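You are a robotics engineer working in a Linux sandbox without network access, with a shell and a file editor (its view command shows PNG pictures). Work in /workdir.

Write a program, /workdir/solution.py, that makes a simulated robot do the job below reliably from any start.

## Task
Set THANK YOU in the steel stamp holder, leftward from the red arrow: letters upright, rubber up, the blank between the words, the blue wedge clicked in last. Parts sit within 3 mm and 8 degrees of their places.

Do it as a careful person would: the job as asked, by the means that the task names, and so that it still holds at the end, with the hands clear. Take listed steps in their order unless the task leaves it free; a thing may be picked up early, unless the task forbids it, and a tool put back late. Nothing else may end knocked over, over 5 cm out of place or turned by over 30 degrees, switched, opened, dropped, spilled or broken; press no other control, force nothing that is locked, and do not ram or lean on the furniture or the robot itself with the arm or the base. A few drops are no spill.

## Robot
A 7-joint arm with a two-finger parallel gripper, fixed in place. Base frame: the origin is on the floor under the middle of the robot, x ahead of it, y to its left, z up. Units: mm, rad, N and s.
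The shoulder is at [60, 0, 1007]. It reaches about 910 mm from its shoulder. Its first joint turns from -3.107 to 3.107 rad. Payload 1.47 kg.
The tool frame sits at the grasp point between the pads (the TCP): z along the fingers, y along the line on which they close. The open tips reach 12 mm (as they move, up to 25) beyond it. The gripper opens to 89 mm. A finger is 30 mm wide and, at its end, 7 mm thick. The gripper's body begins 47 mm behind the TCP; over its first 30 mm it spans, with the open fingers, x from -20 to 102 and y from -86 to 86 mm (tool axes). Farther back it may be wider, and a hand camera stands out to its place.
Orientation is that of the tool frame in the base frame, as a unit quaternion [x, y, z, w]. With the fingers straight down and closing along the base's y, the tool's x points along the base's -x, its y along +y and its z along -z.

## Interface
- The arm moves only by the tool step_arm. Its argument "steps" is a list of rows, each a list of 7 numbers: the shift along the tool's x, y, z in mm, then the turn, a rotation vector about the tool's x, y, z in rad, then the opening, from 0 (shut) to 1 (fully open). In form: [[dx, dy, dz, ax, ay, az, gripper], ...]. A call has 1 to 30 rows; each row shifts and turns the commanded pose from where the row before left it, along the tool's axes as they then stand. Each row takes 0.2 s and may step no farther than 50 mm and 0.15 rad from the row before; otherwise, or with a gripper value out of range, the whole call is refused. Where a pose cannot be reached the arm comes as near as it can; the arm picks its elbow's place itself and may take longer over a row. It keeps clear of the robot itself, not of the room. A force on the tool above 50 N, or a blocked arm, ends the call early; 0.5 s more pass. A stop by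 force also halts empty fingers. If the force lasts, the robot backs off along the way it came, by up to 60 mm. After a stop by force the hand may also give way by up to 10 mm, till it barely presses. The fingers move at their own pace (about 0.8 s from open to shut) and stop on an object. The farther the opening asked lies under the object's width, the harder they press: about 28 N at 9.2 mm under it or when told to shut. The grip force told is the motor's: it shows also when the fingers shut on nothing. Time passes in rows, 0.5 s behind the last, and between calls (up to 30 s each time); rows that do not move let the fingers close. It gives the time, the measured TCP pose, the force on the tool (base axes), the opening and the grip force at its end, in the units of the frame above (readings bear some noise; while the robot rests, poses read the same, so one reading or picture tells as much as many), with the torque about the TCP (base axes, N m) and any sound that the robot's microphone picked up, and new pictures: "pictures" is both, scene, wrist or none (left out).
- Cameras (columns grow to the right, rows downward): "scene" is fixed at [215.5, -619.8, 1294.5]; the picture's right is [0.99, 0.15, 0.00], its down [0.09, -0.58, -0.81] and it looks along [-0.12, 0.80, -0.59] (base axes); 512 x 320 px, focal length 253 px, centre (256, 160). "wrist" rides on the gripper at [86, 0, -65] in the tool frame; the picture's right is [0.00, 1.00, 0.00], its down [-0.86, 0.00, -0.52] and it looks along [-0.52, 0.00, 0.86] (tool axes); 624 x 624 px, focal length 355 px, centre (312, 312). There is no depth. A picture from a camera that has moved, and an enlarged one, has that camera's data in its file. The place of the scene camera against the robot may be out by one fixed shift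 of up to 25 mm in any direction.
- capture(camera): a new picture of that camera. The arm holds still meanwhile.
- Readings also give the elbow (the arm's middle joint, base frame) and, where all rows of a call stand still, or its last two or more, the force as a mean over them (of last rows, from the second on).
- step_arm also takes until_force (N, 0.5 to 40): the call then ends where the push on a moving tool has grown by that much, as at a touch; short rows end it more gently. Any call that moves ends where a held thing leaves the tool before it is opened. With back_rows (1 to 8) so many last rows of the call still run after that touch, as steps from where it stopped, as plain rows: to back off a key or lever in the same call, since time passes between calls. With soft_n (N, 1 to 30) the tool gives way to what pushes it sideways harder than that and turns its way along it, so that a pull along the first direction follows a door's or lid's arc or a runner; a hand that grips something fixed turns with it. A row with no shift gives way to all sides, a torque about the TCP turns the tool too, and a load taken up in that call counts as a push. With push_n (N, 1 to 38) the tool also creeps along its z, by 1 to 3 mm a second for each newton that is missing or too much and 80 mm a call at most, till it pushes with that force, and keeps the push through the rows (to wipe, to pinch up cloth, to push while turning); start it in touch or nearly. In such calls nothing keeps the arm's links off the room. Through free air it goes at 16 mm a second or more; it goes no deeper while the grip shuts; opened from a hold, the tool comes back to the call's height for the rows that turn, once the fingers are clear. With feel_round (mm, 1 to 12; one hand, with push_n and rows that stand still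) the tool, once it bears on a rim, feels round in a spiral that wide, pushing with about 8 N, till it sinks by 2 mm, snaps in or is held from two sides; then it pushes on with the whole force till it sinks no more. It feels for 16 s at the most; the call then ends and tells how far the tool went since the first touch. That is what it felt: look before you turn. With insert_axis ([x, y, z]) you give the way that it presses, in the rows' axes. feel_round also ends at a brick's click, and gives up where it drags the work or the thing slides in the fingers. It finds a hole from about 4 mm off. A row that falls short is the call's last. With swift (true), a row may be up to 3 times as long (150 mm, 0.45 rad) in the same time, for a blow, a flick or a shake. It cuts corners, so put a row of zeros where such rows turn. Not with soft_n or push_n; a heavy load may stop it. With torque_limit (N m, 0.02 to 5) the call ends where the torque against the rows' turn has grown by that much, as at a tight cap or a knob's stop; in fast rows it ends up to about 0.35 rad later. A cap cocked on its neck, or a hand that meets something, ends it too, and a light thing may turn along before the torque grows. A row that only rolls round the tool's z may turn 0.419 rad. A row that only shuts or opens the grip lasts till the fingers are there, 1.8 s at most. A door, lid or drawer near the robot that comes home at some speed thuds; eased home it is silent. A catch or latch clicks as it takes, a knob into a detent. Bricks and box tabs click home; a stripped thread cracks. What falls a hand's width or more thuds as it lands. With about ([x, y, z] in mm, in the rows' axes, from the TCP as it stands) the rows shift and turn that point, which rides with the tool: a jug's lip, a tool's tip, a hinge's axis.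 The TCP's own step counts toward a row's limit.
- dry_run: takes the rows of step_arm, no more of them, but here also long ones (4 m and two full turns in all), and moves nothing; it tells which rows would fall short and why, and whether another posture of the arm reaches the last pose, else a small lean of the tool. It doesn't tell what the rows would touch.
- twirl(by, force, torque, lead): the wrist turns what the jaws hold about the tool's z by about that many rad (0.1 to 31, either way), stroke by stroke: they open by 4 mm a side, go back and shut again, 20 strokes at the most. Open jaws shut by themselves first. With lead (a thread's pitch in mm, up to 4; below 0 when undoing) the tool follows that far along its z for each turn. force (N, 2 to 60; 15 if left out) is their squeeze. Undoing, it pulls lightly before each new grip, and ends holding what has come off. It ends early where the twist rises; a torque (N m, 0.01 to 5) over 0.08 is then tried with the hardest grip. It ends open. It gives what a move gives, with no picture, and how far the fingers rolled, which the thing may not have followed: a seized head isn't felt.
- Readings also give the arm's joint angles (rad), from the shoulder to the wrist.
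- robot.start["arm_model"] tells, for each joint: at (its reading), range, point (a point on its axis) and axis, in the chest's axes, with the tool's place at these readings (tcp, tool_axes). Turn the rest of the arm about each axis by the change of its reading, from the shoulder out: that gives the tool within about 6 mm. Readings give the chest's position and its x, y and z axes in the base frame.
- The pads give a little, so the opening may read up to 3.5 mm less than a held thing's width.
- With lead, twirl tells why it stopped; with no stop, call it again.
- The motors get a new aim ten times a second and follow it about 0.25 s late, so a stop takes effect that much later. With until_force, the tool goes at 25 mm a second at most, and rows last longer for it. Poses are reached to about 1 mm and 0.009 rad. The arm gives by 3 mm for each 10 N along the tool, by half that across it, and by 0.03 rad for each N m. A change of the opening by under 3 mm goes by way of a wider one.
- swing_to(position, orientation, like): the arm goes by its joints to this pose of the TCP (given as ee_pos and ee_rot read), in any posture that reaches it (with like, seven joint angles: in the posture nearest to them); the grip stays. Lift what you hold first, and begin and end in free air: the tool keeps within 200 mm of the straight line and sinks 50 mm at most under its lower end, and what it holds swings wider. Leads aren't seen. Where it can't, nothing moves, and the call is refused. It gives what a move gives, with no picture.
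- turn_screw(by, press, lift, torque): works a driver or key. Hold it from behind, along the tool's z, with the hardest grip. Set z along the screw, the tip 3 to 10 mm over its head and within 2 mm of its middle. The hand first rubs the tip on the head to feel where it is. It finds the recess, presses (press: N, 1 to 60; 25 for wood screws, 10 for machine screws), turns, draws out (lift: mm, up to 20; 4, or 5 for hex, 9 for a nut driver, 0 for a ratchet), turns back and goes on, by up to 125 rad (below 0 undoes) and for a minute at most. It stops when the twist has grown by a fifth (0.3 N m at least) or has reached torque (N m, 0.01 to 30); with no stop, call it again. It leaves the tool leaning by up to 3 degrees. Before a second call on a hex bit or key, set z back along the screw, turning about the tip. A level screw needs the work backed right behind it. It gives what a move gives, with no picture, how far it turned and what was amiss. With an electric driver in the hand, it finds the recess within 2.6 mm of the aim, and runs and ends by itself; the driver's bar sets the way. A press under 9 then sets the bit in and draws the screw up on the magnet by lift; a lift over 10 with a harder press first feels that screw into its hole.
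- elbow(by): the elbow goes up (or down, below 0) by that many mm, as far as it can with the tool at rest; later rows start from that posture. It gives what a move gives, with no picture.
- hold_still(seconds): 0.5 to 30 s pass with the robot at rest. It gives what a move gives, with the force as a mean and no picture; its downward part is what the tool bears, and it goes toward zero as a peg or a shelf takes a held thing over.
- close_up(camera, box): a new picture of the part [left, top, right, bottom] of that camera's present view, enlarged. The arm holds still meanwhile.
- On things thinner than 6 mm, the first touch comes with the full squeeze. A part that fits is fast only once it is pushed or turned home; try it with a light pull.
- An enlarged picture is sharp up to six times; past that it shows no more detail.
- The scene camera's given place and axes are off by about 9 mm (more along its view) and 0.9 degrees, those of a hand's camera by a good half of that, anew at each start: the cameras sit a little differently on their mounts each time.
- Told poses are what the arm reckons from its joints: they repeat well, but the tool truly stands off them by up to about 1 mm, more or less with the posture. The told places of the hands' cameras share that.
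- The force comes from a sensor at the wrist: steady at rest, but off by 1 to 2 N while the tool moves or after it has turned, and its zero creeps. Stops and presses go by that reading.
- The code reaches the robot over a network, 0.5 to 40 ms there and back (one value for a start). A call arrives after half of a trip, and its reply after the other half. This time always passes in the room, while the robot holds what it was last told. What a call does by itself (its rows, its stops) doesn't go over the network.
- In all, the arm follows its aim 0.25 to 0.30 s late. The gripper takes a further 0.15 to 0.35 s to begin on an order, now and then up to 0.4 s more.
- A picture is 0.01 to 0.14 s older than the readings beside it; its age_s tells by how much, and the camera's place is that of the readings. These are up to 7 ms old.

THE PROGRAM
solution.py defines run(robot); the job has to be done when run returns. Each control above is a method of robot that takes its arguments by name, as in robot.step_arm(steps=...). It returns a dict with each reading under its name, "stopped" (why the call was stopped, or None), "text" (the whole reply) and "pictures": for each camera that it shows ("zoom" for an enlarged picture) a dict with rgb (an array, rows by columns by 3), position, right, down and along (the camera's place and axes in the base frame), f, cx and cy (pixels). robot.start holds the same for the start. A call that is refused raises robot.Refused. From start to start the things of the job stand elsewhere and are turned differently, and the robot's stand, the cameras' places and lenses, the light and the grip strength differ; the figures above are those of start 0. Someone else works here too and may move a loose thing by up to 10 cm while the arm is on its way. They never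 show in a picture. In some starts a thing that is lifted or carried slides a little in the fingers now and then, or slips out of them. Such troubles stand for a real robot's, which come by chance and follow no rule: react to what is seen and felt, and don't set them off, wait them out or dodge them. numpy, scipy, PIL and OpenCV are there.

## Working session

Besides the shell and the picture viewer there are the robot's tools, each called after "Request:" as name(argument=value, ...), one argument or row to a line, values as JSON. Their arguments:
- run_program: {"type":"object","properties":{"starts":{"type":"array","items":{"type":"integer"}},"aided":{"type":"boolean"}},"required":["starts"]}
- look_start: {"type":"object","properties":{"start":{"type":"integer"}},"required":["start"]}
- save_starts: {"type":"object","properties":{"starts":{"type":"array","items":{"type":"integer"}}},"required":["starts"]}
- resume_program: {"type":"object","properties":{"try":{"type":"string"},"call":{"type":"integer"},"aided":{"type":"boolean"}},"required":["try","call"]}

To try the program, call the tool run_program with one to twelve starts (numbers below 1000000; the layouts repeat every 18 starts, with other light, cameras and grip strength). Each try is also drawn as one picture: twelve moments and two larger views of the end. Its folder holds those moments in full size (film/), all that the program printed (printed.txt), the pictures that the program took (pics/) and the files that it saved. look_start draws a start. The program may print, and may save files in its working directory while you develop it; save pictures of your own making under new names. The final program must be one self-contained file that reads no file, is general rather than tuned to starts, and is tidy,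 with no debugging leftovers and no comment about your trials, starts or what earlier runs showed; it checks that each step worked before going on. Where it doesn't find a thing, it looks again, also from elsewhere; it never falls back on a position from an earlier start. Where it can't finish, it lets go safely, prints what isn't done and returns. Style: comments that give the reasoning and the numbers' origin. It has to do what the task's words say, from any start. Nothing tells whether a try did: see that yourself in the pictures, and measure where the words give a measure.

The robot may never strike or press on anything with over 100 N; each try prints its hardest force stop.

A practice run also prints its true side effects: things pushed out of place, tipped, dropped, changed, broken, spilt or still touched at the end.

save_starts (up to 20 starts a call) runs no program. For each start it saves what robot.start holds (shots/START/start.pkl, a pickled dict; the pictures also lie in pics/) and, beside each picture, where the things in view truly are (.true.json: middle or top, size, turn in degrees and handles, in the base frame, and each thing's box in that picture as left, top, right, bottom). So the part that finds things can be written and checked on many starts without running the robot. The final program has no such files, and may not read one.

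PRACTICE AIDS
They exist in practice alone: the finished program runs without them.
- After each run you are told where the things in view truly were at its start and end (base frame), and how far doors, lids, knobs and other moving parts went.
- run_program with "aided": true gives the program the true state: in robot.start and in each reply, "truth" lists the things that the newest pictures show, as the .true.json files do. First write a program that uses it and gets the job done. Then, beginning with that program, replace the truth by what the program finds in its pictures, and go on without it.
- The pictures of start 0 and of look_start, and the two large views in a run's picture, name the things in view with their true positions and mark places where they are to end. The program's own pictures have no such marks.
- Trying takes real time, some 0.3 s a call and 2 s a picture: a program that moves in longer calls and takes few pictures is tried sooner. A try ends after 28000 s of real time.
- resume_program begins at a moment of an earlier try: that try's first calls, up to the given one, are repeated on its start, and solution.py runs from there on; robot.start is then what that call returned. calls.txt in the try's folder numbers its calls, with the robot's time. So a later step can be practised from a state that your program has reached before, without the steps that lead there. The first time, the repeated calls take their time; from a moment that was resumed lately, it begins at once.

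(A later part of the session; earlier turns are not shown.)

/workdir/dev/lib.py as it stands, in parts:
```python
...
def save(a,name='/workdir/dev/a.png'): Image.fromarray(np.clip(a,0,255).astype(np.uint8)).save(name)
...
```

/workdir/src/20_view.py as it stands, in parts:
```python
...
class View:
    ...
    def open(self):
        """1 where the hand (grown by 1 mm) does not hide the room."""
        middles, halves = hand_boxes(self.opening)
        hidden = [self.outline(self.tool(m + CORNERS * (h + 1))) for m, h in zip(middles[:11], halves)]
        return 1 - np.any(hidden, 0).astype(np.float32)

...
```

View /workdir/runs/037_start112/film.png

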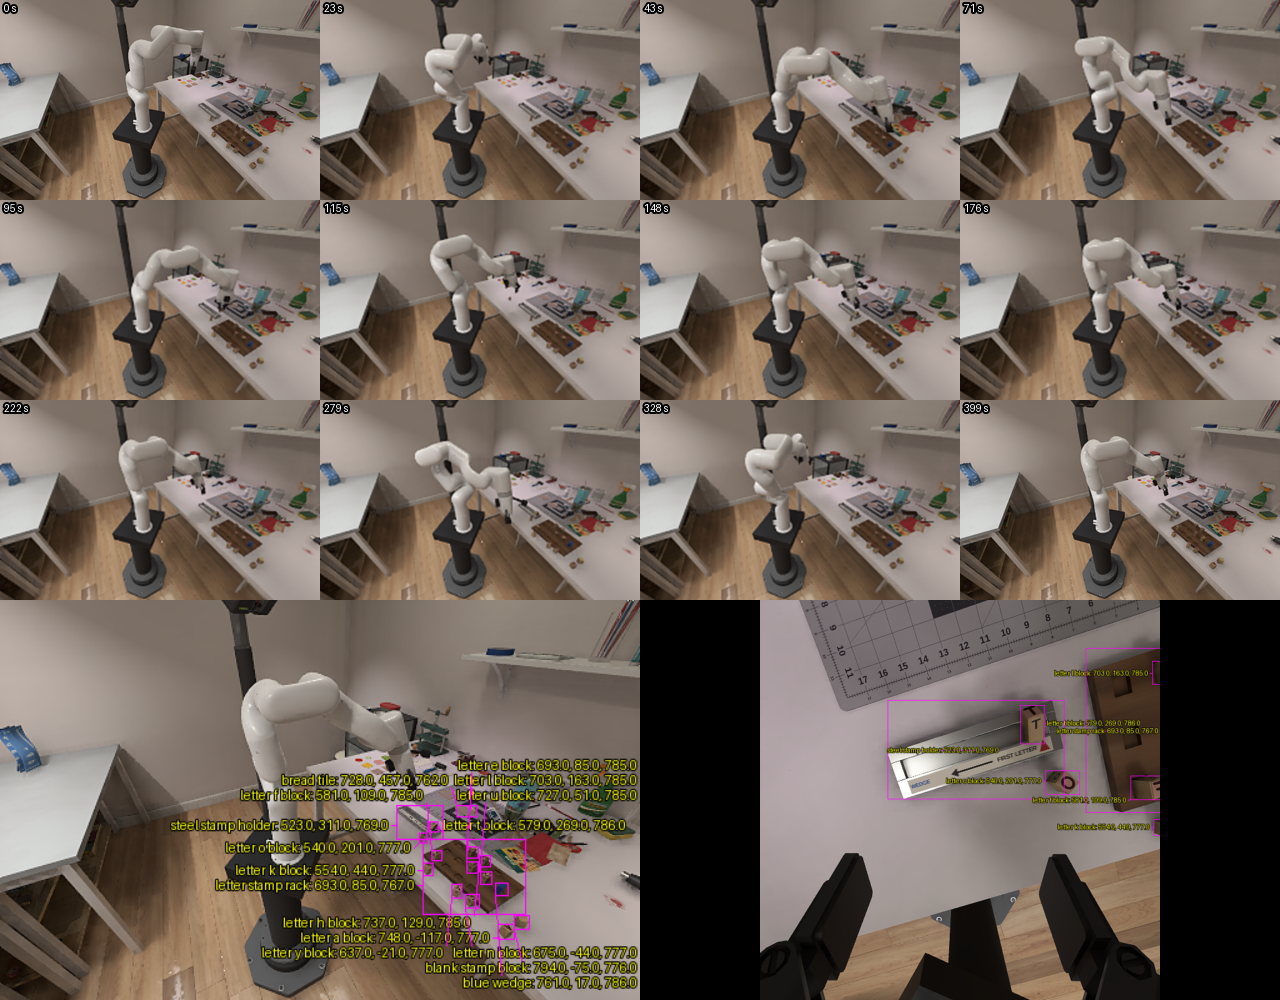

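```bash
cd /workdir && ls runs/037_start112/pics | grep png | sed -n 40,70p | tr '\n' ' '; cat src/60_arm.py
```

```text
108_zoom.png 117_zoom.png 118_zoom.png 125_wrist.png 127_wrist.png 129_wrist.png 131_wrist.png 133_wrist.png 136_zoom.png 138_zoom.png 140_zoom.png 143_zoom.png 145_zoom.png 147_zoom.png 149_zoom.png 152_zoom.png 154_zoom.png 156_zoom.png 159_zoom.png 161_zoom.png 164_wrist.png 166_wrist.png 169_wrist.png 171_wrist.png 173_wrist.png 175_zoom.png 177_zoom.png 180_zoom.png 182_zoom.png 184_zoom.png 186_zoom.png # ---------------------------------------------------------------------------------- the arm
class Arm:
    """Moves, the grip and pictures.

    Rows count from the commanded pose, which is never told and which the tool misses by a scatter
    of about 0.5 mm.  So `aim` follows the rows sent and is drawn part of the way to each reading.
    """

    def __init__(self, robot):
        self.robot = robot
        self.mount = Pose(np.zeros(3), np.eye(3))
        self.white = None
        self.grip = 1.0
        self.latched = False        # the wedge snaps as its catch takes, and pops as it comes out
        self.note(robot.start)
        self.aim = self.tool
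        self.first_view = self.view(robot.start["pictures"]["wrist"])

    def note(self, reply):
        self.reply = reply
        self.tool = Pose(np.array(reply["ee_pos"], float), Rotation.from_quat(reply["ee_rot"]).as_matrix())
        self.opening = float(reply["grip_width"])
        for sound in re.findall("snap|click|pop", " ".join(re.findall("heard.*", reply["text"]))):
            self.latched = sound != "pop"

    def path(self, start, goal, stride, turn_stride=0.125):
        """Poses along the straight line, turning the way round that the last joint allows."""
        twist = -self.reply["joint angles"][6] if start is self.aim else 0.0
        near = bearing(start.p - SHOULDER)
        far = near + wrap(bearing(goal.p - SHOULDER) - near)
        swing = far + wrap(heading_of(goal.R) - far) - near - twist - wrap(heading_of(start.R) - near - twist)
        lean = turn_vector((spin(swing) @ start.R).T @ goal.R)
        count = int(np.ceil(max(norm(goal.p - start.p) / stride, np.hypot(swing, norm(lean)) / turn_stride, 1)))
        # Long moves begin and end with half a row, to spare what is held a jolt.
        shares = np.r_[np.arange(0.5, count), count] if count > 2 and stride > 6 else np.arange(count) + 1
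        return [Pose(start.p + s * (goal.p - start.p), spin(s * swing) @ start.R @ turn(s * lean))
                for s in shares / count]

    def rows(self, poses):
        steps = [a.inverse @ b for a, b in zip([self.aim, *poses], poses)]
        return [[*step.p.tolist(), *turn_vector(step.R).tolist(), self.grip] for step in steps]

    def follow(self, poses, **options):
        """Go through the poses, a row for each; returns why that was stopped, or None."""
        for first in range(0, len(poses), 30):
            batch = poses[first:first + 30]
            self.note(self.robot.step_arm(steps=self.rows(batch), pictures="none", **options))
            start, goal = self.aim, batch[-1]
            miss = turn_vector(goal.R.T @ self.tool.R)
            axes = goal.R @ turn(0.25 * miss) if norm(miss) < 0.02 else self.tool.R
            if self.reply["stopped"] or "out of reach" in self.reply["text"]:
                self.aim = Pose(self.tool.p, axes)
                return self.reply["stopped"] or "out of reach"
            # An error in the aim's axes adds to that of its place with the length of the move.
            trust = 0.4 if norm(goal.p - start.p) < 100 and norm(self.tool.p - goal.p) < 2 else 0.8
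            self.aim = Pose(goal.p + trust * (self.tool.p - goal.p), axes)
        return None

    def move(self, goal, stride=40.0):
        """Go straight there through free air."""
        trouble = self.follow(self.path(self.aim, goal, stride))
        if trouble or norm(self.tool.p - goal.p) > 6:
            raise Setback(f"a move fell short ({trouble})")

    def feel(self, goal, force, stride=1.5):
        """Go toward the goal until the push has grown by this force; tells whether it was stopped."""
        return self.follow(self.path(self.aim, goal, stride), until_force=force) is not None

    def fly(self, goal):
        """Go there by the joints, high above the table.

        Straight moves let the elbow drift out sideways; this also brings it back up, with the arm
        in one upright plane.
        """
        toward = float(bearing(goal.p - SHOULDER))
        like = [toward, 0.2, 0.0, 1.9, 0.0, 0.9, float(wrap(toward - heading_of(goal.R)))]
        try:
            self.note(self.robot.swing_to(position=goal.p.tolist(), like=like,
                                          orientation=Rotation.from_matrix(goal.R).as_quat().tolist()))
        except self.robot.Refused as refusal:
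            if not self.can_pass([goal]):
                raise Setback("the arm finds no way") from refusal
            return self.move(goal)
        if self.reply["stopped"] or norm(self.tool.p - goal.p) > 6:
            self.aim = self.tool
            raise Setback(f"a swing fell short ({self.reply['stopped']})")
        self.aim = goal

    def set_opening(self, opening):
        self.grip = float(np.clip(opening / FULL_OPENING, 0, 1))
        self.follow([self.aim] * 2)

    def weigh(self):
        """The downward force on the tool at rest."""
        self.follow([self.aim] * 4)
        return -self.reply["wrist_force"][2]

    def tip_over(self, corner, angle):
        """Bear down on this point of the hand and pitch about it for 6 s; gives the torque met, in N m."""
        self.note(self.robot.step_arm(steps=[[0, 0, 0, 0, angle / 30, 0, self.grip]] * 30,
                                      about=corner.tolist(), push_n=6, pictures="none"))
        self.aim = self.tool
        torque = self.reply["ft_torque"] - np.cross(self.tool.R @ corner / 1000, self.reply["wrist_force"])
        return abs(torque @ self.tool.R[:, 1])

    def can_pass(self, goals):
        """Ask the robot whether straight moves get it through these poses."""
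        poses = []
        for start, goal in zip([self.aim, *goals], goals):
            poses += self.path(start, goal, 400.0, 0.8)
        return "fall short" not in self.robot.dry_run(steps=self.rows(poses))["text"]

    def view(self, picture):
        return View(picture, self.tool, self.opening, self.mount, self.white)

    def picture(self):
        return self.view(self.robot.capture(camera="wrist")["pictures"]["wrist"])

    def close_up(self, points):
        """An enlarged picture that takes in these points, as far as the camera's view does."""
        pixels = self.first_view.pixels(points, self.tool @ Pose(EYE, EYE_AXES) @ self.mount)
        pixels = np.clip(pixels, 0, PICTURE)
        side = int(np.clip(np.ptp(pixels, axis=0).max(), PICTURE / 6, PICTURE - 2))
        left, top = (int(x) for x in np.clip((pixels.min(0) + pixels.max(0) - side) / 2, 0, PICTURE - side))
        reply = self.robot.close_up(camera="wrist", box=[left, top, left + side, top + side])
        return self.view(reply["pictures"]["zoom"])


def aimed(eye, heading, pitch):
    """The tool's pose(s) with the camera at this place."""
    axes = hand_axes(heading, pitch)
    return Pose(eye - axes @ EYE, axes)
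```

```bash
cd /workdir && cat src/40_parts.py
```

```text
# ---------------------------------------------------------------------------------- the parts
@dataclass(frozen=True, eq=False)
class Thing:
    """A box on the table.  A wooden part that does not show its letter is named "block"."""
    name: str
    pose: Pose

    @property
    def size(self):
        return SIZES.get(self.name, LETTER_SIZE)

    def corners(self, grown=0.0):
        return self.pose(CORNERS * (self.size / 2 + grown))

    def gap(self, points):
        """How far the points lie outside the box, seen from above; below 0 inside it."""
        flat = np.array(points, float)
        flat[..., 2] = self.pose.p[2]
        beyond = abs(self.pose.inverse(flat)) - self.size / 2
        return np.delete(beyond, abs(self.pose.R[2]).argmax(), -1).max(-1)

    def twins(self):
        """Its poses that look the same."""
        signs = [(1, 1, 1)]
        if self.name in ("H", "N", "O", "block", "blank", "wedge"):
            signs += [(-1, -1, 1)]
        if self.name == "blank":
            signs += [(1, -1, -1), (-1, 1, -1)]
        return [Pose(self.pose.p, self.pose.R * sign) for sign in signs]


FACE_POINTS = grid(np.linspace(-7.5, 7.5, 16), np.linspace(-9.5, 9.5, 20), [16.5])
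RESTS = [np.eye(3), turn([0, np.pi / 2, 0]), turn([np.pi / 2, 0, 0])]      # standing, and lying two ways


@lru_cache(None)
def rubber_patterns():
    """Each stamp's brightness at FACE_POINTS: dark strokes, 2.8 wide, mirrored in 10.4 by 14.4."""
    return np.array([np.tanh(stroke_distance(FACE_POINTS[:, :2], letter, (5.2, -7.2), (-10.4, 14.4)) - 1.4)
                     for letter in STAMPS])


def face_judge(view, letter=None):
    """A function that rates poses by how well the rubber face matches this letter, or each one."""
    image = np.log(blur(view.rgb[..., 0], 2.0) + 12)
    patterns = rubber_patterns()[STAMPS.index(letter)] if letter else rubber_patterns()
    return lambda poses: correlation(view.sample(image, poses(FACE_POINTS)), patterns)


NORMALS = np.vstack([np.eye(3), -np.eye(3)])
SIDE_POINTS = np.array([n + np.roll(grid([0], *[np.linspace(-0.8, 0.8, 5)] * 2), i, 1)
                        for i, n in enumerate(NORMALS)])
EDGE_SIDES = np.array([(i, j) for i, j in itertools.combinations(range(6), 2) if j != i + 3])
EDGE_POINTS = np.array([a + b + np.outer(np.linspace(-0.85, 0.85, 8), np.cross(a, b))
                        for a, b in NORMALS[EDGE_SIDES]])


def unhidden(view, others, near=None):
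    """1 where neither the hand nor a top of these parts shows, nor a side in front of `near`."""
    seen = view.open.copy()
    for other, normal in itertools.product(others, NORMALS):
        side, outward = other.corners(0.3)[CORNERS @ normal > 0], other.pose.R @ normal
        hides = outward[2] > 0.7 or near is not None and outward @ (near - side[0]) < 0
        if hides and outward @ (view.eye.p - side[0]) > 0:
            seen[view.outline(side)] = 0
    return seen


class BoxJudge:
    """Rates poses of a part by the colour that it covers and by the edges along its outline."""

    def __init__(self, view, name, near, seen, cover=-np.inf, wood="wood"):
        """A letter counts as its wood and its rubber face.  What lies below `cover` is out of sight."""
        self.view, self.seen, self.cover, self.scale = view, seen, cover, view.scale(near)
        self.half = SIZES["wedge" if name == "wedge" else "blank"] / 2
        self.middle = self.half - SIZES.get(name, LETTER_SIZE) / 2
        self.taper = TAPER * (name == "wedge")
        self.face = face_judge(view, name) if name in list(STAMPS) else lambda poses: 0
        own = view.colours["blue" if name == "wedge" else wood]
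        self.coloured = own if name == "wedge" else own + view.colours["rubber"]
        self.vote = blur((own + self.coloured - 1) * seen, 1.2 * self.scale)
        shade = np.log(blur(view.rgb[..., 1], 0.35 * self.scale) + 6)
        self.look = np.dstack([shade, 3 * blur(view.tint, 0.35 * self.scale)])

    def shaped(self, points):
        """Points of the plain box, drawn in where the wedge's foot tapers."""
        return self.middle + points * (1 - np.multiply.outer(ramp(points[..., 2], -10, -18), [self.taper, 0, 0]))

    def rays(self, poses, points):
        """From these points of the box to the camera, in the box's axes."""
        return poses.inverse(self.view.eye.p[None]) - self.middle - points * self.half

    def facing(self, poses):
        """For each side, the cosine of the angle at which the camera sees it."""
        rays = self.rays(poses, NORMALS)
        return np.maximum((rays * NORMALS).sum(-1) / norm(rays), 0)

    def area(self, poses, image):
        """The image summed over what the box covers, in square mm."""
        points = poses(self.shaped(SIDE_POINTS * self.half).reshape(-1, 3))
        sides = self.facing(poses) * np.tile(4 * self.half.prod() / self.half, 2)
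        weights = np.repeat(sides / 25, 25, 1) * (points[..., 2] > self.cover)
        return (weights * self.view.sample(image, points)).sum(1)

    def edges(self, poses):
        """The share of the edges in view along which the picture has a step."""
        normals = NORMALS[EDGE_SIDES]
        # A rounded edge is seen where the ray grazes it.
        slopes = abs((self.rays(poses, normals.sum(1))[:, :, None] * normals).sum(-1, keepdims=True))
        outward = (slopes * normals[:, ::-1]).sum(2, keepdims=True)
        points = self.shaped(EDGE_POINTS * (self.half - ROUNDING)) + ROUNDING * outward / norm(outward)[..., None]
        points = poses(points.reshape(len(points), -1, 3)).reshape(points.shape)
        pixels = self.view.pixels(points)
        along = pixels[:, :, -1] - pixels[:, :, 0]
        across = (along[..., ::-1] * [1, -1] * (0.5 * self.scale / (norm(along) + 1e-6))[..., None])[:, :, None]
        seen = lookup(self.seen, pixels) * (points[..., 2] > self.cover)
        steps = (lookup(self.look, pixels + across) - lookup(self.look, pixels - across)) * seen[..., None]
        step = norm(steps.sum(2)) / (seen.sum(2) + 0.5)
        weights = norm(along) * seen.mean(2) * (self.facing(poses)[:, EDGE_SIDES].max(-1) > 0)
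        return (weights * step / (step + 0.12)).sum(1) / (weights.sum(1) + 1e-6)

    def lines(self, poses):
        return self.edges(poses) + 0.5 * self.face(poses)

    def colour(self, poses):
        return self.area(poses, self.vote) / 600

    def __call__(self, poses):
        return self.colour(poses) + self.lines(poses)

    def fill(self, pose, unseen=0.0):
        """The share of its area that has its colours; out of sight it tends to `unseen`."""
        good, whole = (self.area(pose[None], image)[0] for image in (self.coloured * self.seen, self.seen))
        return (good + 20 * unseen) / (whole + 20)

    def agrees(self, pose):
        """A real box fills nearly all its area and shows about half its edges or more; a flat scrap does not."""
        return (self.area(pose[None], self.seen)[0] > 150 and self.fill(pose, unseen=1) > 0.8
                and self.edges(pose[None])[0] > 0.4)


def settle(judge, pose, shifts, turns, axes=np.eye(3)):
    """The best pose near this one, and its rating; it may shift along and turn about the axes."""
    spread = np.r_[shifts, turns]
    free = np.diag(spread)[spread > 0]

    def poses(guesses):
        x = guesses @ free
        return Pose(pose.p + x[..., :3] @ axes.T, turn(x[..., 3:] @ axes.T) @ pose.R)

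    # The slight pull toward the start only decides where the picture does not.
    best, rating = climb(lambda guesses: judge(poses(guesses)) - 0.001 * norm(guesses) ** 2,
                         np.zeros(len(free)), np.ones(len(free)), rounds=3 * len(free), crowd=28 * len(free))
    return poses(best), rating


def settle_pair(judges, pose, reach):
    """Settle in each of two pictures.  They agree to about 1 mm; at a wrong level by 3 or more."""
    (a, first), (b, second) = (settle(judge, pose, [reach, reach, 0], [0, 0, reach / 10]) for judge in judges)
    twist = turn_vector(b.R @ a.R.T)
    discord = norm(a.p - b.p) ** 2 + norm(10 * twist) ** 2
    return Pose((a.p + b.p) / 2, turn(twist / 2) @ a.R), (first + second) / 2 - 0.006 * discord


def flat_guesses(centre, axes, offsets, yaws):
    x = grid(offsets, offsets, [0], yaws)
    return Pose(centre + x[:, :3], spin(x[:, 3]) @ axes)


def read_letter(views, spot, supports, others):
    """A new letter that stands within 9 mm of the spot on one of these levels, or None."""
    found = []
    for floor, _ in supports:
        guesses = flat_guesses(np.r_[spot[:2], floor + LETTER_SIZE[2] / 2], np.eye(3),
                               np.linspace(-9, 9, 15), np.radians(np.arange(0, 360, 10)))
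        for other in others:
            guesses = guesses[other.gap(guesses.p) > 1]
        ratings = np.mean([face_judge(view)(guesses) for view in views], 0)
        found += [(ratings[:, i].max(), letter, guesses[ratings[:, i].argmax()]) for i, letter in enumerate(STAMPS)]
    fits = [(*settle_pair([face_judge(view, letter) for view in views], guess, 1.2), letter)
            for _, letter, guess in sorted(found, key=lambda f: -f[0])[:3]]
    pose, rating, letter = max(fits, key=lambda fit: fit[1])
    DEBUG("letter", spot, [(f[2], round(f[1], 3)) for f in fits])
    return Thing(letter, pose) if rating > 0.8 else None       # the right strokes correlate by about 0.9


def intrusion(poses, size, others, floor):
    """How deep a box in each pose would reach into another part or under the floor."""
    depths = [floor - poses.p[:, 2] + abs(poses.R[:, 2]) @ size / 2]
    for other in others:
        a, b = other.pose.inverse @ poses, poses.inverse @ other.pose
        depths.append(np.hstack([(other.size + abs(a.R) @ size) / 2 - abs(a.p),
                                 (size + abs(b.R) @ other.size) / 2 - abs(b.p)]).min(1))
    return np.max(depths, 0)


def fit_box(views, spot, supports, name, others):
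    """The wooden ("blank") or blue ("wedge") box within 9 mm of the spot, or None."""
    size, fits = SIZES[name], []
    seen = [unhidden(view, others, spot) for view in views]

    def solid(*judges):
        return lambda poses: (np.mean([judge(poses) for judge in judges], 0)
                              - 0.1 * np.maximum(intrusion(poses, size, others, min(supports)[0]) - 0.7, 0))

    for floor, cover in supports:
        judges = [BoxJudge(view, name, spot, mask, cover) for view, mask in zip(views, seen)]
        rough = solid(*(judge.colour for judge in judges))
        for rest in RESTS:
            guesses = flat_guesses(np.r_[spot[:2], floor + abs(rest[2]) @ size / 2], rest,
                                   np.arange(-9, 9.1, 2.25), np.radians(np.arange(0, 180, 10)))
            guess = guesses[rough(guesses).argmax()]
            # A standing box is nearly square from above, so the quarter turn is tried as well.
            for quarter in (0, np.pi / 2) if rest is RESTS[0] else (0,):
                fit = settle_pair([solid(judge) for judge in judges], Pose(guess.p, spin(quarter) @ guess.R), 1.6)
                fits.append((*fit, judges))
    fits.sort(key=lambda fit: -fit[1])
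    pose, rating, judges = fits[0]

    # A fallen box may lean on something; that is believed only if it fits clearly better.
    leaning, lean_rating = max((settle(solid(*judges), fit[0], [2.5, 2.5, 4], [0.2] * 3) for fit in fits[:3]),
                               key=lambda fit: fit[1])
    DEBUG(name, spot, [round(f[1], 2) for f in fits], round(lean_rating, 2), leaning.R[2], leaning.p - pose.p, [np.r_[j.fill(q), j.edges(q[None])] for q in (pose, leaning) for j in judges])
    if lean_rating > rating + 0.12 and (abs(leaning.R[2]).max() < 0.99 or leaning.p[2] > pose.p[2] + 5):
        pose = leaning
    return Thing(name, pose) if all(judge.agrees(pose) for judge in judges) else None


def sort_out_wood(views, box, others):
    """Tell the standing blank from a block that is down; the block's z is turned to its rubber."""
    pose = box.pose
    if abs(pose.R[2, 2]) < 0.8:
        def rubber_at(end):
            strip = pose(grid(np.linspace(-8, 8, 9), np.linspace(-10, 10, 11), [end * 16.5, end * 17.5]))
            strip = strip[strip[:, 2] > strip[:, 2].max() - 5]
            return sum(view.sample(view.tint[..., 0] - 0.45 * view.tint[..., 1], strip)
                       @ view.sample(unhidden(view, others, pose.p), strip) for view in views)

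        DEBUG("ends", rubber_at(1), rubber_at(-1))
        return Thing("block", pose if rubber_at(1) > rubber_at(-1) else Pose(pose.p, pose.R * [1, -1, -1]))
    upward = Pose(pose.p, pose.R * ([1, 1, 1] if pose.R[2, 2] > 0 else [1, -1, -1]))
    if max(view.sample(view.colours["wood"], upward(FACE_POINTS)).mean() for view in views) < 0.6:
        return Thing("block", upward)
    # On its head a letter block differs from the blank by the black print on its sides.
    for view, side in itertools.product(views, (1, -1)):
        points = upward(grid(np.linspace(-7, 7, 29), [11 * side], np.linspace(-6, 7, 14)))
        ray = view.eye.p - points[0]
        seen = view.sample(unhidden(view, others, pose.p), points).min() > 0.9
        if seen and side * upward.R[:, 1] @ ray > 0.15 * norm(ray):
            shade = view.sample(blur(view.rgb[..., 0], 1.0), points).reshape(29, 14)
            darkness = np.percentile(shade / np.minimum(shade[:2].mean(0), shade[-2:].mean(0)), 10)
            DEBUG("print", darkness)
            if darkness < 0.7:
                return Thing("block", Pose(upward.p, upward.R * [1, -1, -1]))
    return Thing("blank", upward)


def sort_out_wedge(views, box, others, table):
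    """Turn the wedge's z away from its tapered foot: on its head it would not click in."""
    judges = [BoxJudge(view, "wedge", box.pose.p, unhidden(view, others, box.pose.p), table.cover(box.pose.p))
              for view in views]
    fits = [settle_pair(judges, Pose(box.pose.p, box.pose.R * sign), 1.0) for sign in ([1, 1, 1], [1, -1, -1])]
    # The right way wins by 0.02 or more, but on the wide side by 0.005: there what was known counts too.
    known = table.part("wedge")
    hint = known.pose.R[:, 2] * (box.gap(known.pose.p) < 0) if known else np.zeros(3)
    DEBUG("foot", [(f[0].R[:, 2], round(f[1], 3)) for f in fits])
    return Thing("wedge", max(fits, key=lambda fit: fit[1] + 0.005 * hint @ fit[0].R[:, 2])[0])


def refit_held(view, part):
    """The held part's pose, as it may have slid or tipped along the pads; None if it is not seen."""
    judge = BoxJudge(view, part.name, part.pose.p, np.ones_like(view.open), wood="shaded wood")
    axes = view.tool.R

    def likely(poses):
        # One picture tells depth and pitch only to 2 mm and 3 degrees, so the known pose is favoured.
        change = norm(((poses.p - part.pose.p) @ axes)[:, ::2]) ** 2 + 450 * ((poses.R - part.pose.R) ** 2).sum((1, 2))
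        return judge.lines(poses) - 0.03 * np.log1p(change)

    # Colour finds it from afar, but reads too small in the fingers' shade; lines have the last word.
    starts = [settle(judge, part.pose, [reach, 0.4, reach], [0, reach / 20, 0], axes)[0] for reach in (1, 3, 6)]
    fits = [settle(likely, start, [1, 0.3, 1], [0, 0.03, 0], axes) for start in [part.pose, *starts]]
    pose, _ = max(fits, key=lambda fit: fit[1] + judge.fill(fit[0]))
    DEBUG("fits", [(round(f[1], 2), round(judge.fill(f[0]), 2)) for f in fits])
    return pose if judge.fill(pose) > 0.6 else None


def peaks(values, points, least):
    """The points of a sheet where the values, taken over about a part's width, peak; best first."""
    step = norm(points[0, 1] - points[0, 0])
    soft = blur(values.astype(np.float32), 4.5 / step)
    tops = (soft >= cv2.dilate(soft, disc(7 / step))) & (soft > least)
    return points[tops][np.argsort(-soft[tops])]


def disc(radius):
    return cv2.getStructuringElement(cv2.MORPH_ELLIPSE, (2 * round(radius) + 1,) * 2)


def find_parts(views, centre, radius, table):
    """All parts within the radius of the centre, from a pair of close-ups."""
    span = np.arange(-radius - 15, radius + 15.1)
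    ground = sheet(centre[0] + span, centre[1] + span, centre[2])
    supports, tried = table.supports, []
    parts = [part for part in table.parts if norm((part.pose.p - centre)[:2]) > radius]

    def spots(colour, heights, least, reach):
        """Places, not yet explained, where both pictures show the colour at one of these heights."""
        images = [view.colours[colour] * unhidden(view, parts) for view in views]
        solid = [np.min([view.sample(image, ground + z * UP) for view, image in zip(views, images)], 0)
                 for z in heights]
        near = [p for p in peaks(np.max(solid, 0), ground, least) if norm(p - centre) < reach]
        for p in near[:8]:
            if all(part.gap(p) > 2 for part in parts) and all(norm(p - q) > 3 for c, q in tried if c == colour):
                tried.append((colour, p))
                yield p

    # Letters side by side make one spot, so the search is repeated with those found masked out.
    known = -1
    while known < len(parts):
        known = len(parts)
        for spot in spots("rubber", (34, 41, 48), 0.45, radius + 9):
            parts += filter(None, [read_letter(views, spot, supports(spot), parts)])
    for spot in spots("blue", (12, 25, 38), 0.55, radius):
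        box = fit_box(views, spot, supports(spot), "wedge", parts)
        if box:
            parts.append(sort_out_wedge(views, box, parts, table))
    for spot in spots("wood", (12, 25, 38), 0.6, radius):
        box = fit_box(views, spot, supports(spot), "blank", parts)
        if box:
            parts.append(sort_out_wood(views, box, parts))
    return [part for part in parts if norm((part.pose.p - centre)[:2]) < radius]
```

```bash
cd /workdir && python3 -c "
from PIL import Image
import sys
names=['108_zoom','117_zoom','118_zoom','136_zoom','138_zoom','140_zoom']
ims=[Image.open(f'runs/037_start112/pics/{n}.png').resize((520,520)) for n in names]
W=Image.new('RGB',(1560,1040))
for i,im in enumerate(ims): W.paste(im,((i%3)*520,(i//3)*520))
W.save('dev/a.png')"; cat runs/037_start112/pics/117_zoom.json
```

```text
{"position": [506.6, 298.7, 939.8], "right": [0.7108, 0.7034, -0.0017], "down": [0.6037, -0.6088, 0.5148], "along": [0.3611, -0.367, -0.8573], "f": 686.1, "cx": 299.4, "cy": 602.7, "age_s": 0.031}
```

View /workdir/dev/a.png

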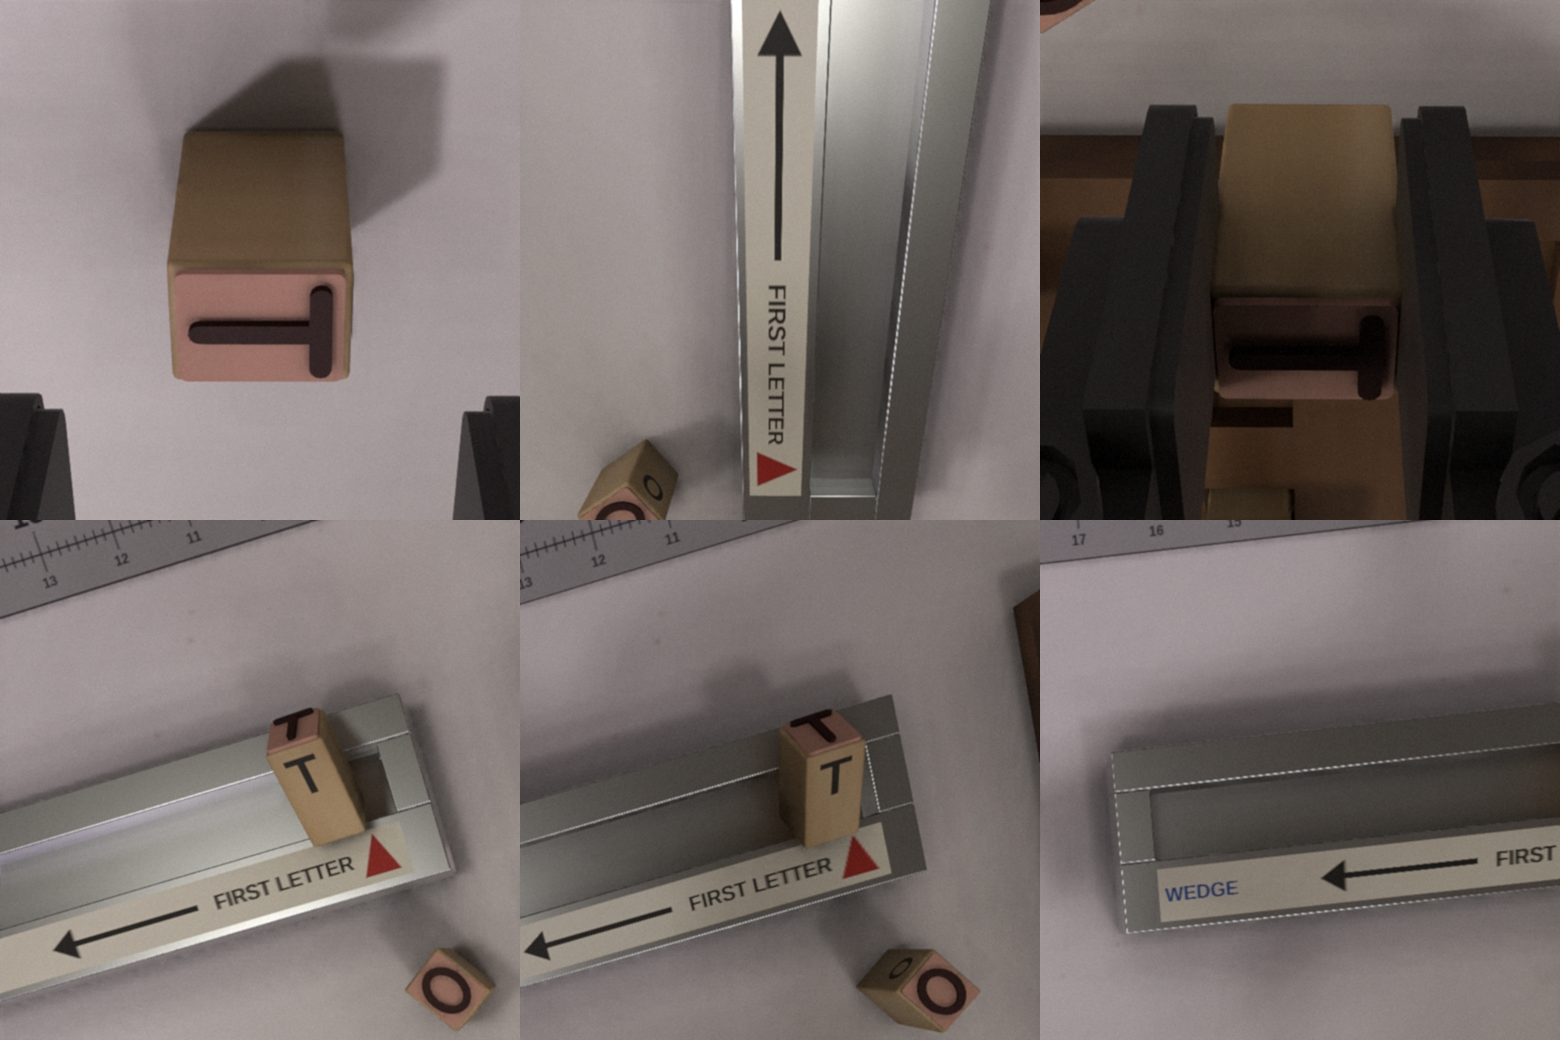

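```bash
cd /workdir && cp solution.py dev/final_v1.py && cat src/*.py dev/debug.py > solution.py && cat dev/debug.py && cat dev/t13.py dev/t19.py dev/log.sh dev/sum.sh
```

```text
import pickle, time, builtins, traceback
np.set_printoptions(precision=2,suppress=True,linewidth=200,legacy='1.25')
_S=dict(f=None,n=0,calls=0,dump=[],truth={})
def _draw(v,things):
    im=np.ascontiguousarray(v.rgb.astype(np.uint8))
    for t in things:
        px=v.pixels(t.corners())
        for i,j in itertools.combinations(range(8),2):
            if (CORNERS[i]!=CORNERS[j]).sum()==1: cv2.line(im,tuple((px[i]*16).astype(int).tolist()),tuple((px[j]*16).astype(int).tolist()),(0,255,0) if CORNERS[i,2]+CORNERS[j,2]==2 else (0,255,255),1,cv2.LINE_AA,4)
        cv2.putText(im,t.name,tuple(px.max(0).astype(int).tolist()),0,.5,(255,255,0))
    return im
def _pk(x):
    if isinstance(x,View): return ('View',dict(rgb=cv2.imencode('.png',x.rgb.astype(np.uint8))[1],f=x.f,cx=x.middle[0]+.5,cy=x.middle[1]+.5,position=x.told.p,right=x.told.R[:,0],down=x.told.R[:,1],along=x.told.R[:,2]),_pk(x.tool),x.opening,_pk(x.told.inverse@x.eye),x.white)
    if isinstance(x,Pose): return ('Pose',x.p,x.R)
    if isinstance(x,Thing): return ('Thing',x.name,_pk(x.pose))
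    if isinstance(x,Table): return ('Table',_pk(x.holder),_pk(x.rack),_pk(x.parts))
    if isinstance(x,list): return [_pk(y) for y in x]
    return x
def _sh(x):
    if isinstance(x,(View,Table)): return ''
    if isinstance(x,Thing): return f'{x.name}{x.pose.p.round(1)}y{np.degrees(bearing(x.pose.R[:,0])):.0f}u{x.pose.R[2,2]:.2f}'
    if isinstance(x,(list,tuple)): return ' '.join(_sh(y) for y in x)
    if isinstance(x,float): return f'{x:.2f}'
    return str(x)
def DEBUG(*a):
    if not _S['f']: _S['f']=open('dbg.txt','w'); _S['d']=open('dump.pkl','wb')
    if a[0] in('PAIR','HAND','GLANCE','MAP','LABELV'):
        pickle.dump((_S['calls'],_pk(list(a))),_S['d']); _S['d'].flush()
        if a[0]=='MAP': a=('MAP',len(a[3]))
    builtins.print(f"[{_S['calls']}]",_sh(a),file=_S['f'],flush=True)
def print(*a):
    builtins.print(*a); DEBUG('PRINT',*a); _S.setdefault('p',[]).append(a)
    if _S['p'][-3:]==[a]*3: raise GiveUp('DEV: same setback thrice')
class Spy:
    def __init__(s,r): s.r=r; s.start=r.start if 'wrist' in r.start['pictures'] else {**r.start,'pictures':r.capture(camera='wrist')['pictures']}; s.Refused=r.Refused
    def __getattr__(s,n):
        def f(**k):
            _S['calls']+=1
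            try: o=getattr(s.r,n)(**k)
            except s.Refused as e: DEBUG('REFUSED',n,str(e)[:150]); raise
            if o.get('stopped') and 'until_force' not in k: DEBUG('STOP',n,o['stopped'])
            elif o.get('stopped') and 'push' not in o['stopped'] and 'force' not in o['stopped']: DEBUG('STOP',n,o['stopped'])
            for l in o['text'].splitlines():
                if l.startswith('heard') or 'out of reach' in l or 'fall short' in l: DEBUG('TEXT',n,l[:200])
            for t in o.get('truth',[]):
                if 'block' in t['name'] or 'wedge' in t['name'] or 'stamp' in t['name']:
                    k=(t['centre'],t['yaw'],t['tilt'])
                    if _S['truth'].get(t['name'])!=k: DEBUG('   true',t['name'],k)
                    _S['truth'][t['name']]=k
            return o
        return f
_run=run
def run(robot):
    t=time.process_time()
    try: _run(Spy(robot))
    except Exception: DEBUG(traceback.format_exc()); raise
    finally: DEBUG('CPU',time.process_time()-t)
exec(open('/workdir/dev/lib.py').read())
# re-run find_parts on dumped pairs
calls=set()
for a in sys.argv[2:]: calls|=set(range(*map(int,a.split('-')))) if '-' in a else {int(a)}
sh=lambda x:f'{x.name}{x.pose.p.round(1)}y{np.degrees(bearing(x.pose.R[:,0])):.0f}u{x.pose.R[2,2]:.2f}'
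ims=[]
for c,a in dump(sys.argv[1],['PAIR'],calls or None):
    t0=time.time(); P=find_parts(a[1],a[2],LOOK_RADIUS,a[4])
    print(c,'NEW',*map(sh,P),round(time.time()-t0,1)); print(c,'OLD',*map(sh,a[3]))
    ims+=[draw(v,P) for v in a[1]]
mont(ims[:6],2)
exec(open('/workdir/dev/lib.py').read())
DEBUG=lambda *a:None
# refit all HAND and GLANCE pictures, print changes
for run in sys.argv[1:]:
  table=None; out=[]
  for c,a in dump(run,['PAIR','GLANCE','HAND']):
    if a[0]=='PAIR': table=a[4]; table.parts=a[3]; continue
    v,t=a[1],a[2]
    if a[0]=='HAND':
        p=refit_held(v,t); J=BoxJudge(v,t.name,t.pose.p,np.ones_like(v.open),wood='shaded wood')
    else:
        oth=[o for o in table.parts if norm(o.pose.p-t.pose.p)>8 and norm(o.pose.p-v.eye.p)<norm(t.pose.p-v.eye.p)]
        J=BoxJudge(v,t.name,t.pose.p,unhidden(v,oth,t.pose.p),table.cover(t.pose.p),'shaded wood')
        p,_=settle(J,t.pose,[1.5,1.5,0],[0,0,.05])
    out.append(f'{a[0][0]}{c}:None' if p is None else f'{a[0][0]}{c}:{norm(p.p-t.pose.p):.1f}/{J.fill(p):.2f}/{J.edges(p[None])[0]:.2f}'.replace('/0.','/'))
  print(run,*out)
#!/bin/bash
# compact log of a run
grep -v "true\|\] letter\|fits\|\] blank \[\|\] wedge \[\|\] print\|\] ends\|\] rack\|\] foot" /workdir/runs/$1/dbg.txt | sed 's/  */ /g; s/u1.00//g; s/\[ /[/g' | cut -c1-${2:-170}
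#!/bin/bash
# setbacks, wedge entries and odd moves of runs
for r in "$@"; do r=$(basename $r); echo -n "== $r "; bash /workdir/dev/log.sh $r 200 | grep "MOVE\|ENTER\|PRINT\|PRESS\|TEXT" | grep -v "ENTER 0 \[-[2-5]" | sed 's/MOVE \([A-Za-z]*\) \(.\)[a-z]* \([0-9]*\)\.00 [0-9.]* \([-0-9]*\).*/|\1 \2\3p\4/; s/ T22p0//; s/^\[[0-9]*\] //; s/ENTER/E/; s/PRINT \(.\{0,44\}\).*/\1/; s/TEXT step_arm //' | tr '\n' ' ' | sed 's/\(\.[0-9]\)[0-9]/\1/g; s/heard: //g; s/Looking again/!!/g'; echo; done
```

Request:
resume_program(
  try="037_start112",
  call=106,
  aided=true,
)

```text
start 112: the program ran to its end; ended at 181 s after 44 calls; force stops 0; side effects: none; picture: runs/038_start112/film.png
truly, at the start (base frame, mm): letter t block middle [844.0, 11.0, 777.0], turned -36.0 degrees; letter h block middle [737.0, 129.0, 785.0], turned -45.0 degrees; letter a block middle [748.0, -117.0, 777.0], turned -148.0 degrees; letter n block middle [675.0, -44.0, 777.0], turned 127.0 degrees; letter k block middle [554.0, 44.0, 777.0], turned 38.0 degrees; blank stamp block middle [794.0, -75.0, 776.0], turned 91.0 degrees; letter y block middle [637.0, -21.0, 777.0], turned 165.0 degrees; letter o block middle [540.0, 201.0, 777.0], turned 170.0 degrees; letter u block middle [727.0, 51.0, 785.0], turned -45.0 degrees; blue wedge middle [761.0, 17.0, 786.0], turned -45.0 degrees; steel stamp holder middle [523.0, 311.0, 769.0], turned -45.0 degrees
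truly, at the end (base frame, mm): letter t block middle [579.0, 269.0, 786.0], turned -44.0 degrees; letter h block middle [737.0, 129.0, 785.0], turned -45.0 degrees; letter a block middle [748.0, -117.0, 777.0], turned -148.0 degrees; letter n block middle [675.0, -44.0, 777.0], turned 127.0 degrees; letter k block middle [554.0, 44.0, 777.0], turned 38.0 degrees; blank stamp block middle [794.0, -75.0, 776.0], turned 91.0 degrees; letter y block middle [637.0, -21.0, 777.0], turned 165.0 degrees; letter o block middle [540.0, 201.0, 777.0], turned 170.0 degrees; letter u block middle [727.0, 51.0, 785.0], turned -45.0 degrees; blue wedge middle [761.0, 17.0, 786.0], turned -45.0 degrees; letter f block middle [581.0, 109.0, 785.0], turned -45.0 degrees
truly, parts that move: inner tile bottom flap turns from 180 (shut) to 0 (open) degrees: 12.1 at the start, 12.1 to 12.1 on the way, 12.1 at the end; inner tile left flap turns from 180 (shut) to 0 (open) degrees: 16.1 at the start, 16.1 to 16.1 on the way, 16.1 at the end; outer tile bottom flap turns from 180 (shut) to 0 (open) degrees: 10.1 at the start, 10.1 to 10.1 on the way, 10.1 at the end; outer tile left flap turns from 180 (shut) to 0 (open) degrees: 9.1 at the start, 9.1 to 9.1 on the way, 9.1 at the end
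Not finished: the holder was not found.  Not set: T, H, A, N, K, blank, Y, O, U, wedge.
```

Request:
resume_program(
  try="037_start112",
  call=114,
  aided=true,
)

```text
start 112: the program ran to its end; ended at 293 s after 123 calls; force stops 0; side effects: none; picture: runs/039_start112/film.png
truly, at the start (base frame, mm): letter t block middle [844.0, 11.0, 777.0], turned -36.0 degrees; letter h block middle [737.0, 129.0, 785.0], turned -45.0 degrees; letter a block middle [748.0, -117.0, 777.0], turned -148.0 degrees; letter n block middle [675.0, -44.0, 777.0], turned 127.0 degrees; letter k block middle [554.0, 44.0, 777.0], turned 38.0 degrees; blank stamp block middle [794.0, -75.0, 776.0], turned 91.0 degrees; letter y block middle [637.0, -21.0, 777.0], turned 165.0 degrees; letter o block middle [540.0, 201.0, 777.0], turned 170.0 degrees; letter u block middle [727.0, 51.0, 785.0], turned -45.0 degrees; blue wedge middle [761.0, 17.0, 786.0], turned -45.0 degrees; steel stamp holder middle [523.0, 311.0, 769.0], turned -45.0 degrees
truly, at the end (base frame, mm): letter t block middle [579.0, 269.0, 786.0], turned -44.0 degrees; letter h block middle [737.0, 129.0, 785.0], turned -45.0 degrees; letter a block middle [748.0, -117.0, 777.0], turned -148.0 degrees; letter n block middle [675.0, -44.0, 777.0], turned 127.0 degrees; letter k block middle [554.0, 44.0, 777.0], turned 38.0 degrees; blank stamp block middle [794.0, -75.0, 776.0], turned 91.0 degrees; letter y block middle [637.0, -21.0, 777.0], turned 165.0 degrees; letter o block middle [540.0, 201.0, 777.0], turned 170.0 degrees; letter u block middle [727.0, 51.0, 785.0], turned -45.0 degrees; blue wedge middle [761.0, 17.0, 786.0], turned -45.0 degrees; letter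 f block middle [581.0, 109.0, 785.0], turned -45.0 degrees; letter e block middle [693.0, 85.0, 785.0], turned -45.0 degrees; letter l block middle [703.0, 163.0, 785.0], turned -45.0 degrees; steel stamp holder middle [523.0, 311.0, 769.0], turned -45.0 degrees; letter stamp rack middle [693.0, 85.0, 767.0], turned -45.0 degrees; printed box card middle [858.0, 194.0, 762.0], turned -63.0 degrees
truly, parts that move: outer tile bottom flap turns from 180 (shut) to 0 (open) degrees: 10.1 at the start, 10.1 to 10.1 on the way, 10.1 at the end; inner tile bottom flap turns from 180 (shut) to 0 (open) degrees: 12.1 at the start, 12.1 to 12.1 on the way, 12.1 at the end; inner tile left flap turns from 180 (shut) to 0 (open) degrees: 16.1 at the start, 16.1 to 16.1 on the way, 16.1 at the end
Looking again: there is no way to get hold of T.
Looking again: there is no way to get hold of T.
Looking again: there is no way to get hold of T.
Not finished: DEV: same setback thrice.  Not set: T, H, A, N, K, blank, Y, O, U, wedge.
```

```bash
cd /workdir && grep "letter t block\|PAIR.*block\|\] blank \[5[78]\|ends" runs/039_start112/dbg.txt | cut -c1-330; cat dev/lib.py
```

```text
[1]    true letter t block 579.00 269.00 786.00 -44.00 52
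[31] blank [575.68 265.04 760.05] 1.41 1.39 1.24 1.22 1.19 0.94 0.89 0.68 1.69 [-0.02  0.81  0.59] [ 0.99  0.73 -2.08] [0.88 0.54] [0.87 0.49] [0.94 0.72] [0.95 0.75]
[31] ends 22.383781 -0.9459372
[31] PAIR   [564.68 244.04 760.05] O[539.6 201.  777. ]y-9u1.00 block[578.1 268.4 787. ]y136u0.59 
[59] blank [575.12 264.38 760.05] 1.41 1.40 1.24 1.21 1.20 1.08 1.00 -0.09 1.68 [-0.    0.81  0.58] [ 2.07  3.02 10.48] [0.88 0.5 ] [0.88 0.49] [0.92 0.74] [0.95 0.75]
[59] ends 25.045784 -1.1839143
[59] PAIR   [578.12 268.38 760.05] block[578.1 268.5 785.5]y136u0.58 
[74] blank [575.61 265.33 760.05] 1.41 1.40 1.29 1.26 1.15 0.88 0.84 -0.13 1.70 [-0.    0.81  0.58] [ 1.32  3.27 10.87] [0.84 0.52] [0.92 0.46] [0.92 0.74] [0.96 0.75]
[74] ends 25.032833 -1.6026548
[74] PAIR   [557.61 282.33 760.05] block[578.2 268.2 785.9]y135u0.58 
[98] blank [576.1  264.85 760.05] 1.40 1.40 1.21 1.20 1.13 0.85 0.75 -0.23 1.68 [-0.    0.82  0.58] [ 1.86  2.94 10.88] [0.9  0.52] [0.86 0.49] [0.92 0.73] [0.95 0.75]
[98] ends 25.111753 -1.3323121
[98] PAIR   [578.1  267.85 760.05] block[578.3 268.3 785.9]y135u0.58 
[113] blank [575.37 265.45 760.05] 1.43 1.41 1.32 1.26 1.17 1.15 0.92 -0.12 1.69 [-0.    0.82  0.58] [ 1.42  3.43 11.03] [0.86 0.52] [0.91 0.46] [0.91 0.74] [0.95 0.75]
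[113] ends 25.047935 -1.5004598
[113] PAIR   [558.37 283.45 760.05] block[578.3 268.4 786.1]y136u0.58 
[121] blank [575.14 263.88 760.05] 1.45 1.39 1.25 1.23 1.11 1.04 0.78 -0.29 1.68 [-0.    0.82  0.58] [ 2.08  3.09 10.46] [0.87 0.47] [0.88 0.5 ] [0.95 0.76] [0.92 0.74]
[121] ends 25.408997 -1.34976
[121] PAIR   [578.14 267.88 760.05] block[578.2 268.3 785.5]y136u0.58 
import pickle,glob,time,sys
import numpy as np
np.set_printoptions(precision=2,suppress=True,linewidth=170)
for f in sorted(glob.glob('/workdir/src/*.py')): exec(compile(open(f).read(),f,'exec'))
from PIL import Image
I=Pose(np.zeros(3),np.eye(3))
def load(run):
    return pickle.load(open(f'/workdir/runs/{run}/log.pkl','rb'))
def mk(l,mount=I,white=None): return View(l['pic'],Pose(l['p'],l['R']),l['opening'],mount,white)
def save(a,name='/workdir/dev/a.png'): Image.fromarray(np.clip(a,0,255).astype(np.uint8)).save(name)
def mont(ims,n,name='/workdir/dev/a.png'):
    ims=[np.dstack([i]*3) if i.ndim==2 else i for i in ims]
    H=max(i.shape[0] for i in ims);W=max(i.shape[1] for i in ims)
    ims=[np.pad(i,((0,H-i.shape[0]),(0,W-i.shape[1]),(0,0))) for i in ims]
    while len(ims)%n: ims.append(ims[0]*0)
    save(np.vstack([np.hstack(ims[i:i+n]) for i in range(0,len(ims),n)]),name)
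RUNS=['009_start7','009_start3','011_start6','011_start8']
import os
def setup(run):
    d=load(run); f=f'/tmp/cal_{run}.pkl'
    if not os.path.exists(f):
        S=[]
        for l in d['log']:
            if l['tag']=='calib':
                v=mk(l); r=find_label(v,760+np.arange(-30,31,6.))
                if r: S.append((v,label_marks(v,r))); holder=r
        mount,holder,err=calibrate(S,holder)
        ring=holder(grid(np.arange(-100,101,5),[-55,-45,35,45],[0]))
        c=np.vstack([v.sample(v.rgb,ring) for v,m in S]); c=c[c.min(1)>20]
        white=np.median(c/c[:,1:2],0)
        pickle.dump((mount.p,mount.R,holder.p,holder.R,white),open(f,'wb'))
    a,b,c,e,white=pickle.load(open(f,'rb'))
    return d,Pose(a,b),Pose(c,e),white
def short(n): return n.split()[1].upper() if n.startswith('letter') and 'block' in n else 'blank' if 'blank' in n else 'wedge' if 'wedge' in n else None
np.set_printoptions(legacy='1.25')
def DEBUG(*a): print('    ',*a)
def draw(v,things,im=None):
    im=np.ascontiguousarray(v.rgb.astype(np.uint8)) if im is None else im
    for t in things:
        px=v.pixels(t.corners())
        for i,j in itertools.combinations(range(8),2):
            if (CORNERS[i]!=CORNERS[j]).sum()==1: cv2.line(im,tuple((px[i]*16).astype(int)),tuple((px[j]*16).astype(int)),(0,255,0) if CORNERS[i,2]+CORNERS[j,2]==2 else (0,255,255),1,cv2.LINE_AA,4)
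        cv2.putText(im,t.name,tuple(px.max(0).astype(int)),0,.5,(255,255,0))
    return im
def tablemap(t,views):
    im=np.zeros(t.ground.shape,np.float32); best=np.full(im.shape[:2],1e9)
    for v in views:
        dist=np.where(v.sample(v.open,t.ground)>.99,norm(t.ground-v.eye.p),1e9); m=dist<best; im[m]=v.sample(v.rgb,t.ground)[m]; best=np.minimum(best,dist)
    im[t.room>0,1]+=20; im[t.room>35,1]+=40; im=np.ascontiguousarray(im.clip(0,255).astype(np.uint8))
    px=lambda p:tuple(np.round((p-t.ground[0,0])[:2]/t.STEP).astype(int).tolist())
    for p in t.spots: cv2.circle(im,px(p),9,(255,255,0))
    for p in t.free_patches(t.fixtures+t.parts): cv2.circle(im,px(p),5,(0,0,255),-1)
    for f in t.fixtures+t.parts: cv2.polylines(im,[cv2.convexHull(np.array([px(c) for c in f.corners()]))],True,(0,255,255))
    return im[::-1]
def unpk(x):
    if isinstance(x,list): return [unpk(y) for y in x]
    if isinstance(x,tuple) and x and isinstance(x[0],str):
        if x[0]=='Pose': return Pose(x[1],x[2])
        if x[0]=='Thing': return Thing(x[1],unpk(x[2]))
        if x[0]=='View': return View(dict(x[1],rgb=cv2.imdecode(x[1]['rgb'],1)),unpk(x[2]),x[3],unpk(x[4]),x[5])
        if x[0]=='Table':
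            t=Table(unpk(x[1])); t.rack=unpk(x[2]); t.parts=unpk(x[3]); return t
    return x
def dump(run,kinds=None,calls=None):
    f=open(f'/workdir/runs/{run}/dump.pkl','rb')
    while True:
        try: c,a=pickle.load(f)
        except EOFError: return
        if (kinds is None or a[0] in kinds) and (calls is None or c in calls): yield c,unpk(a)
```

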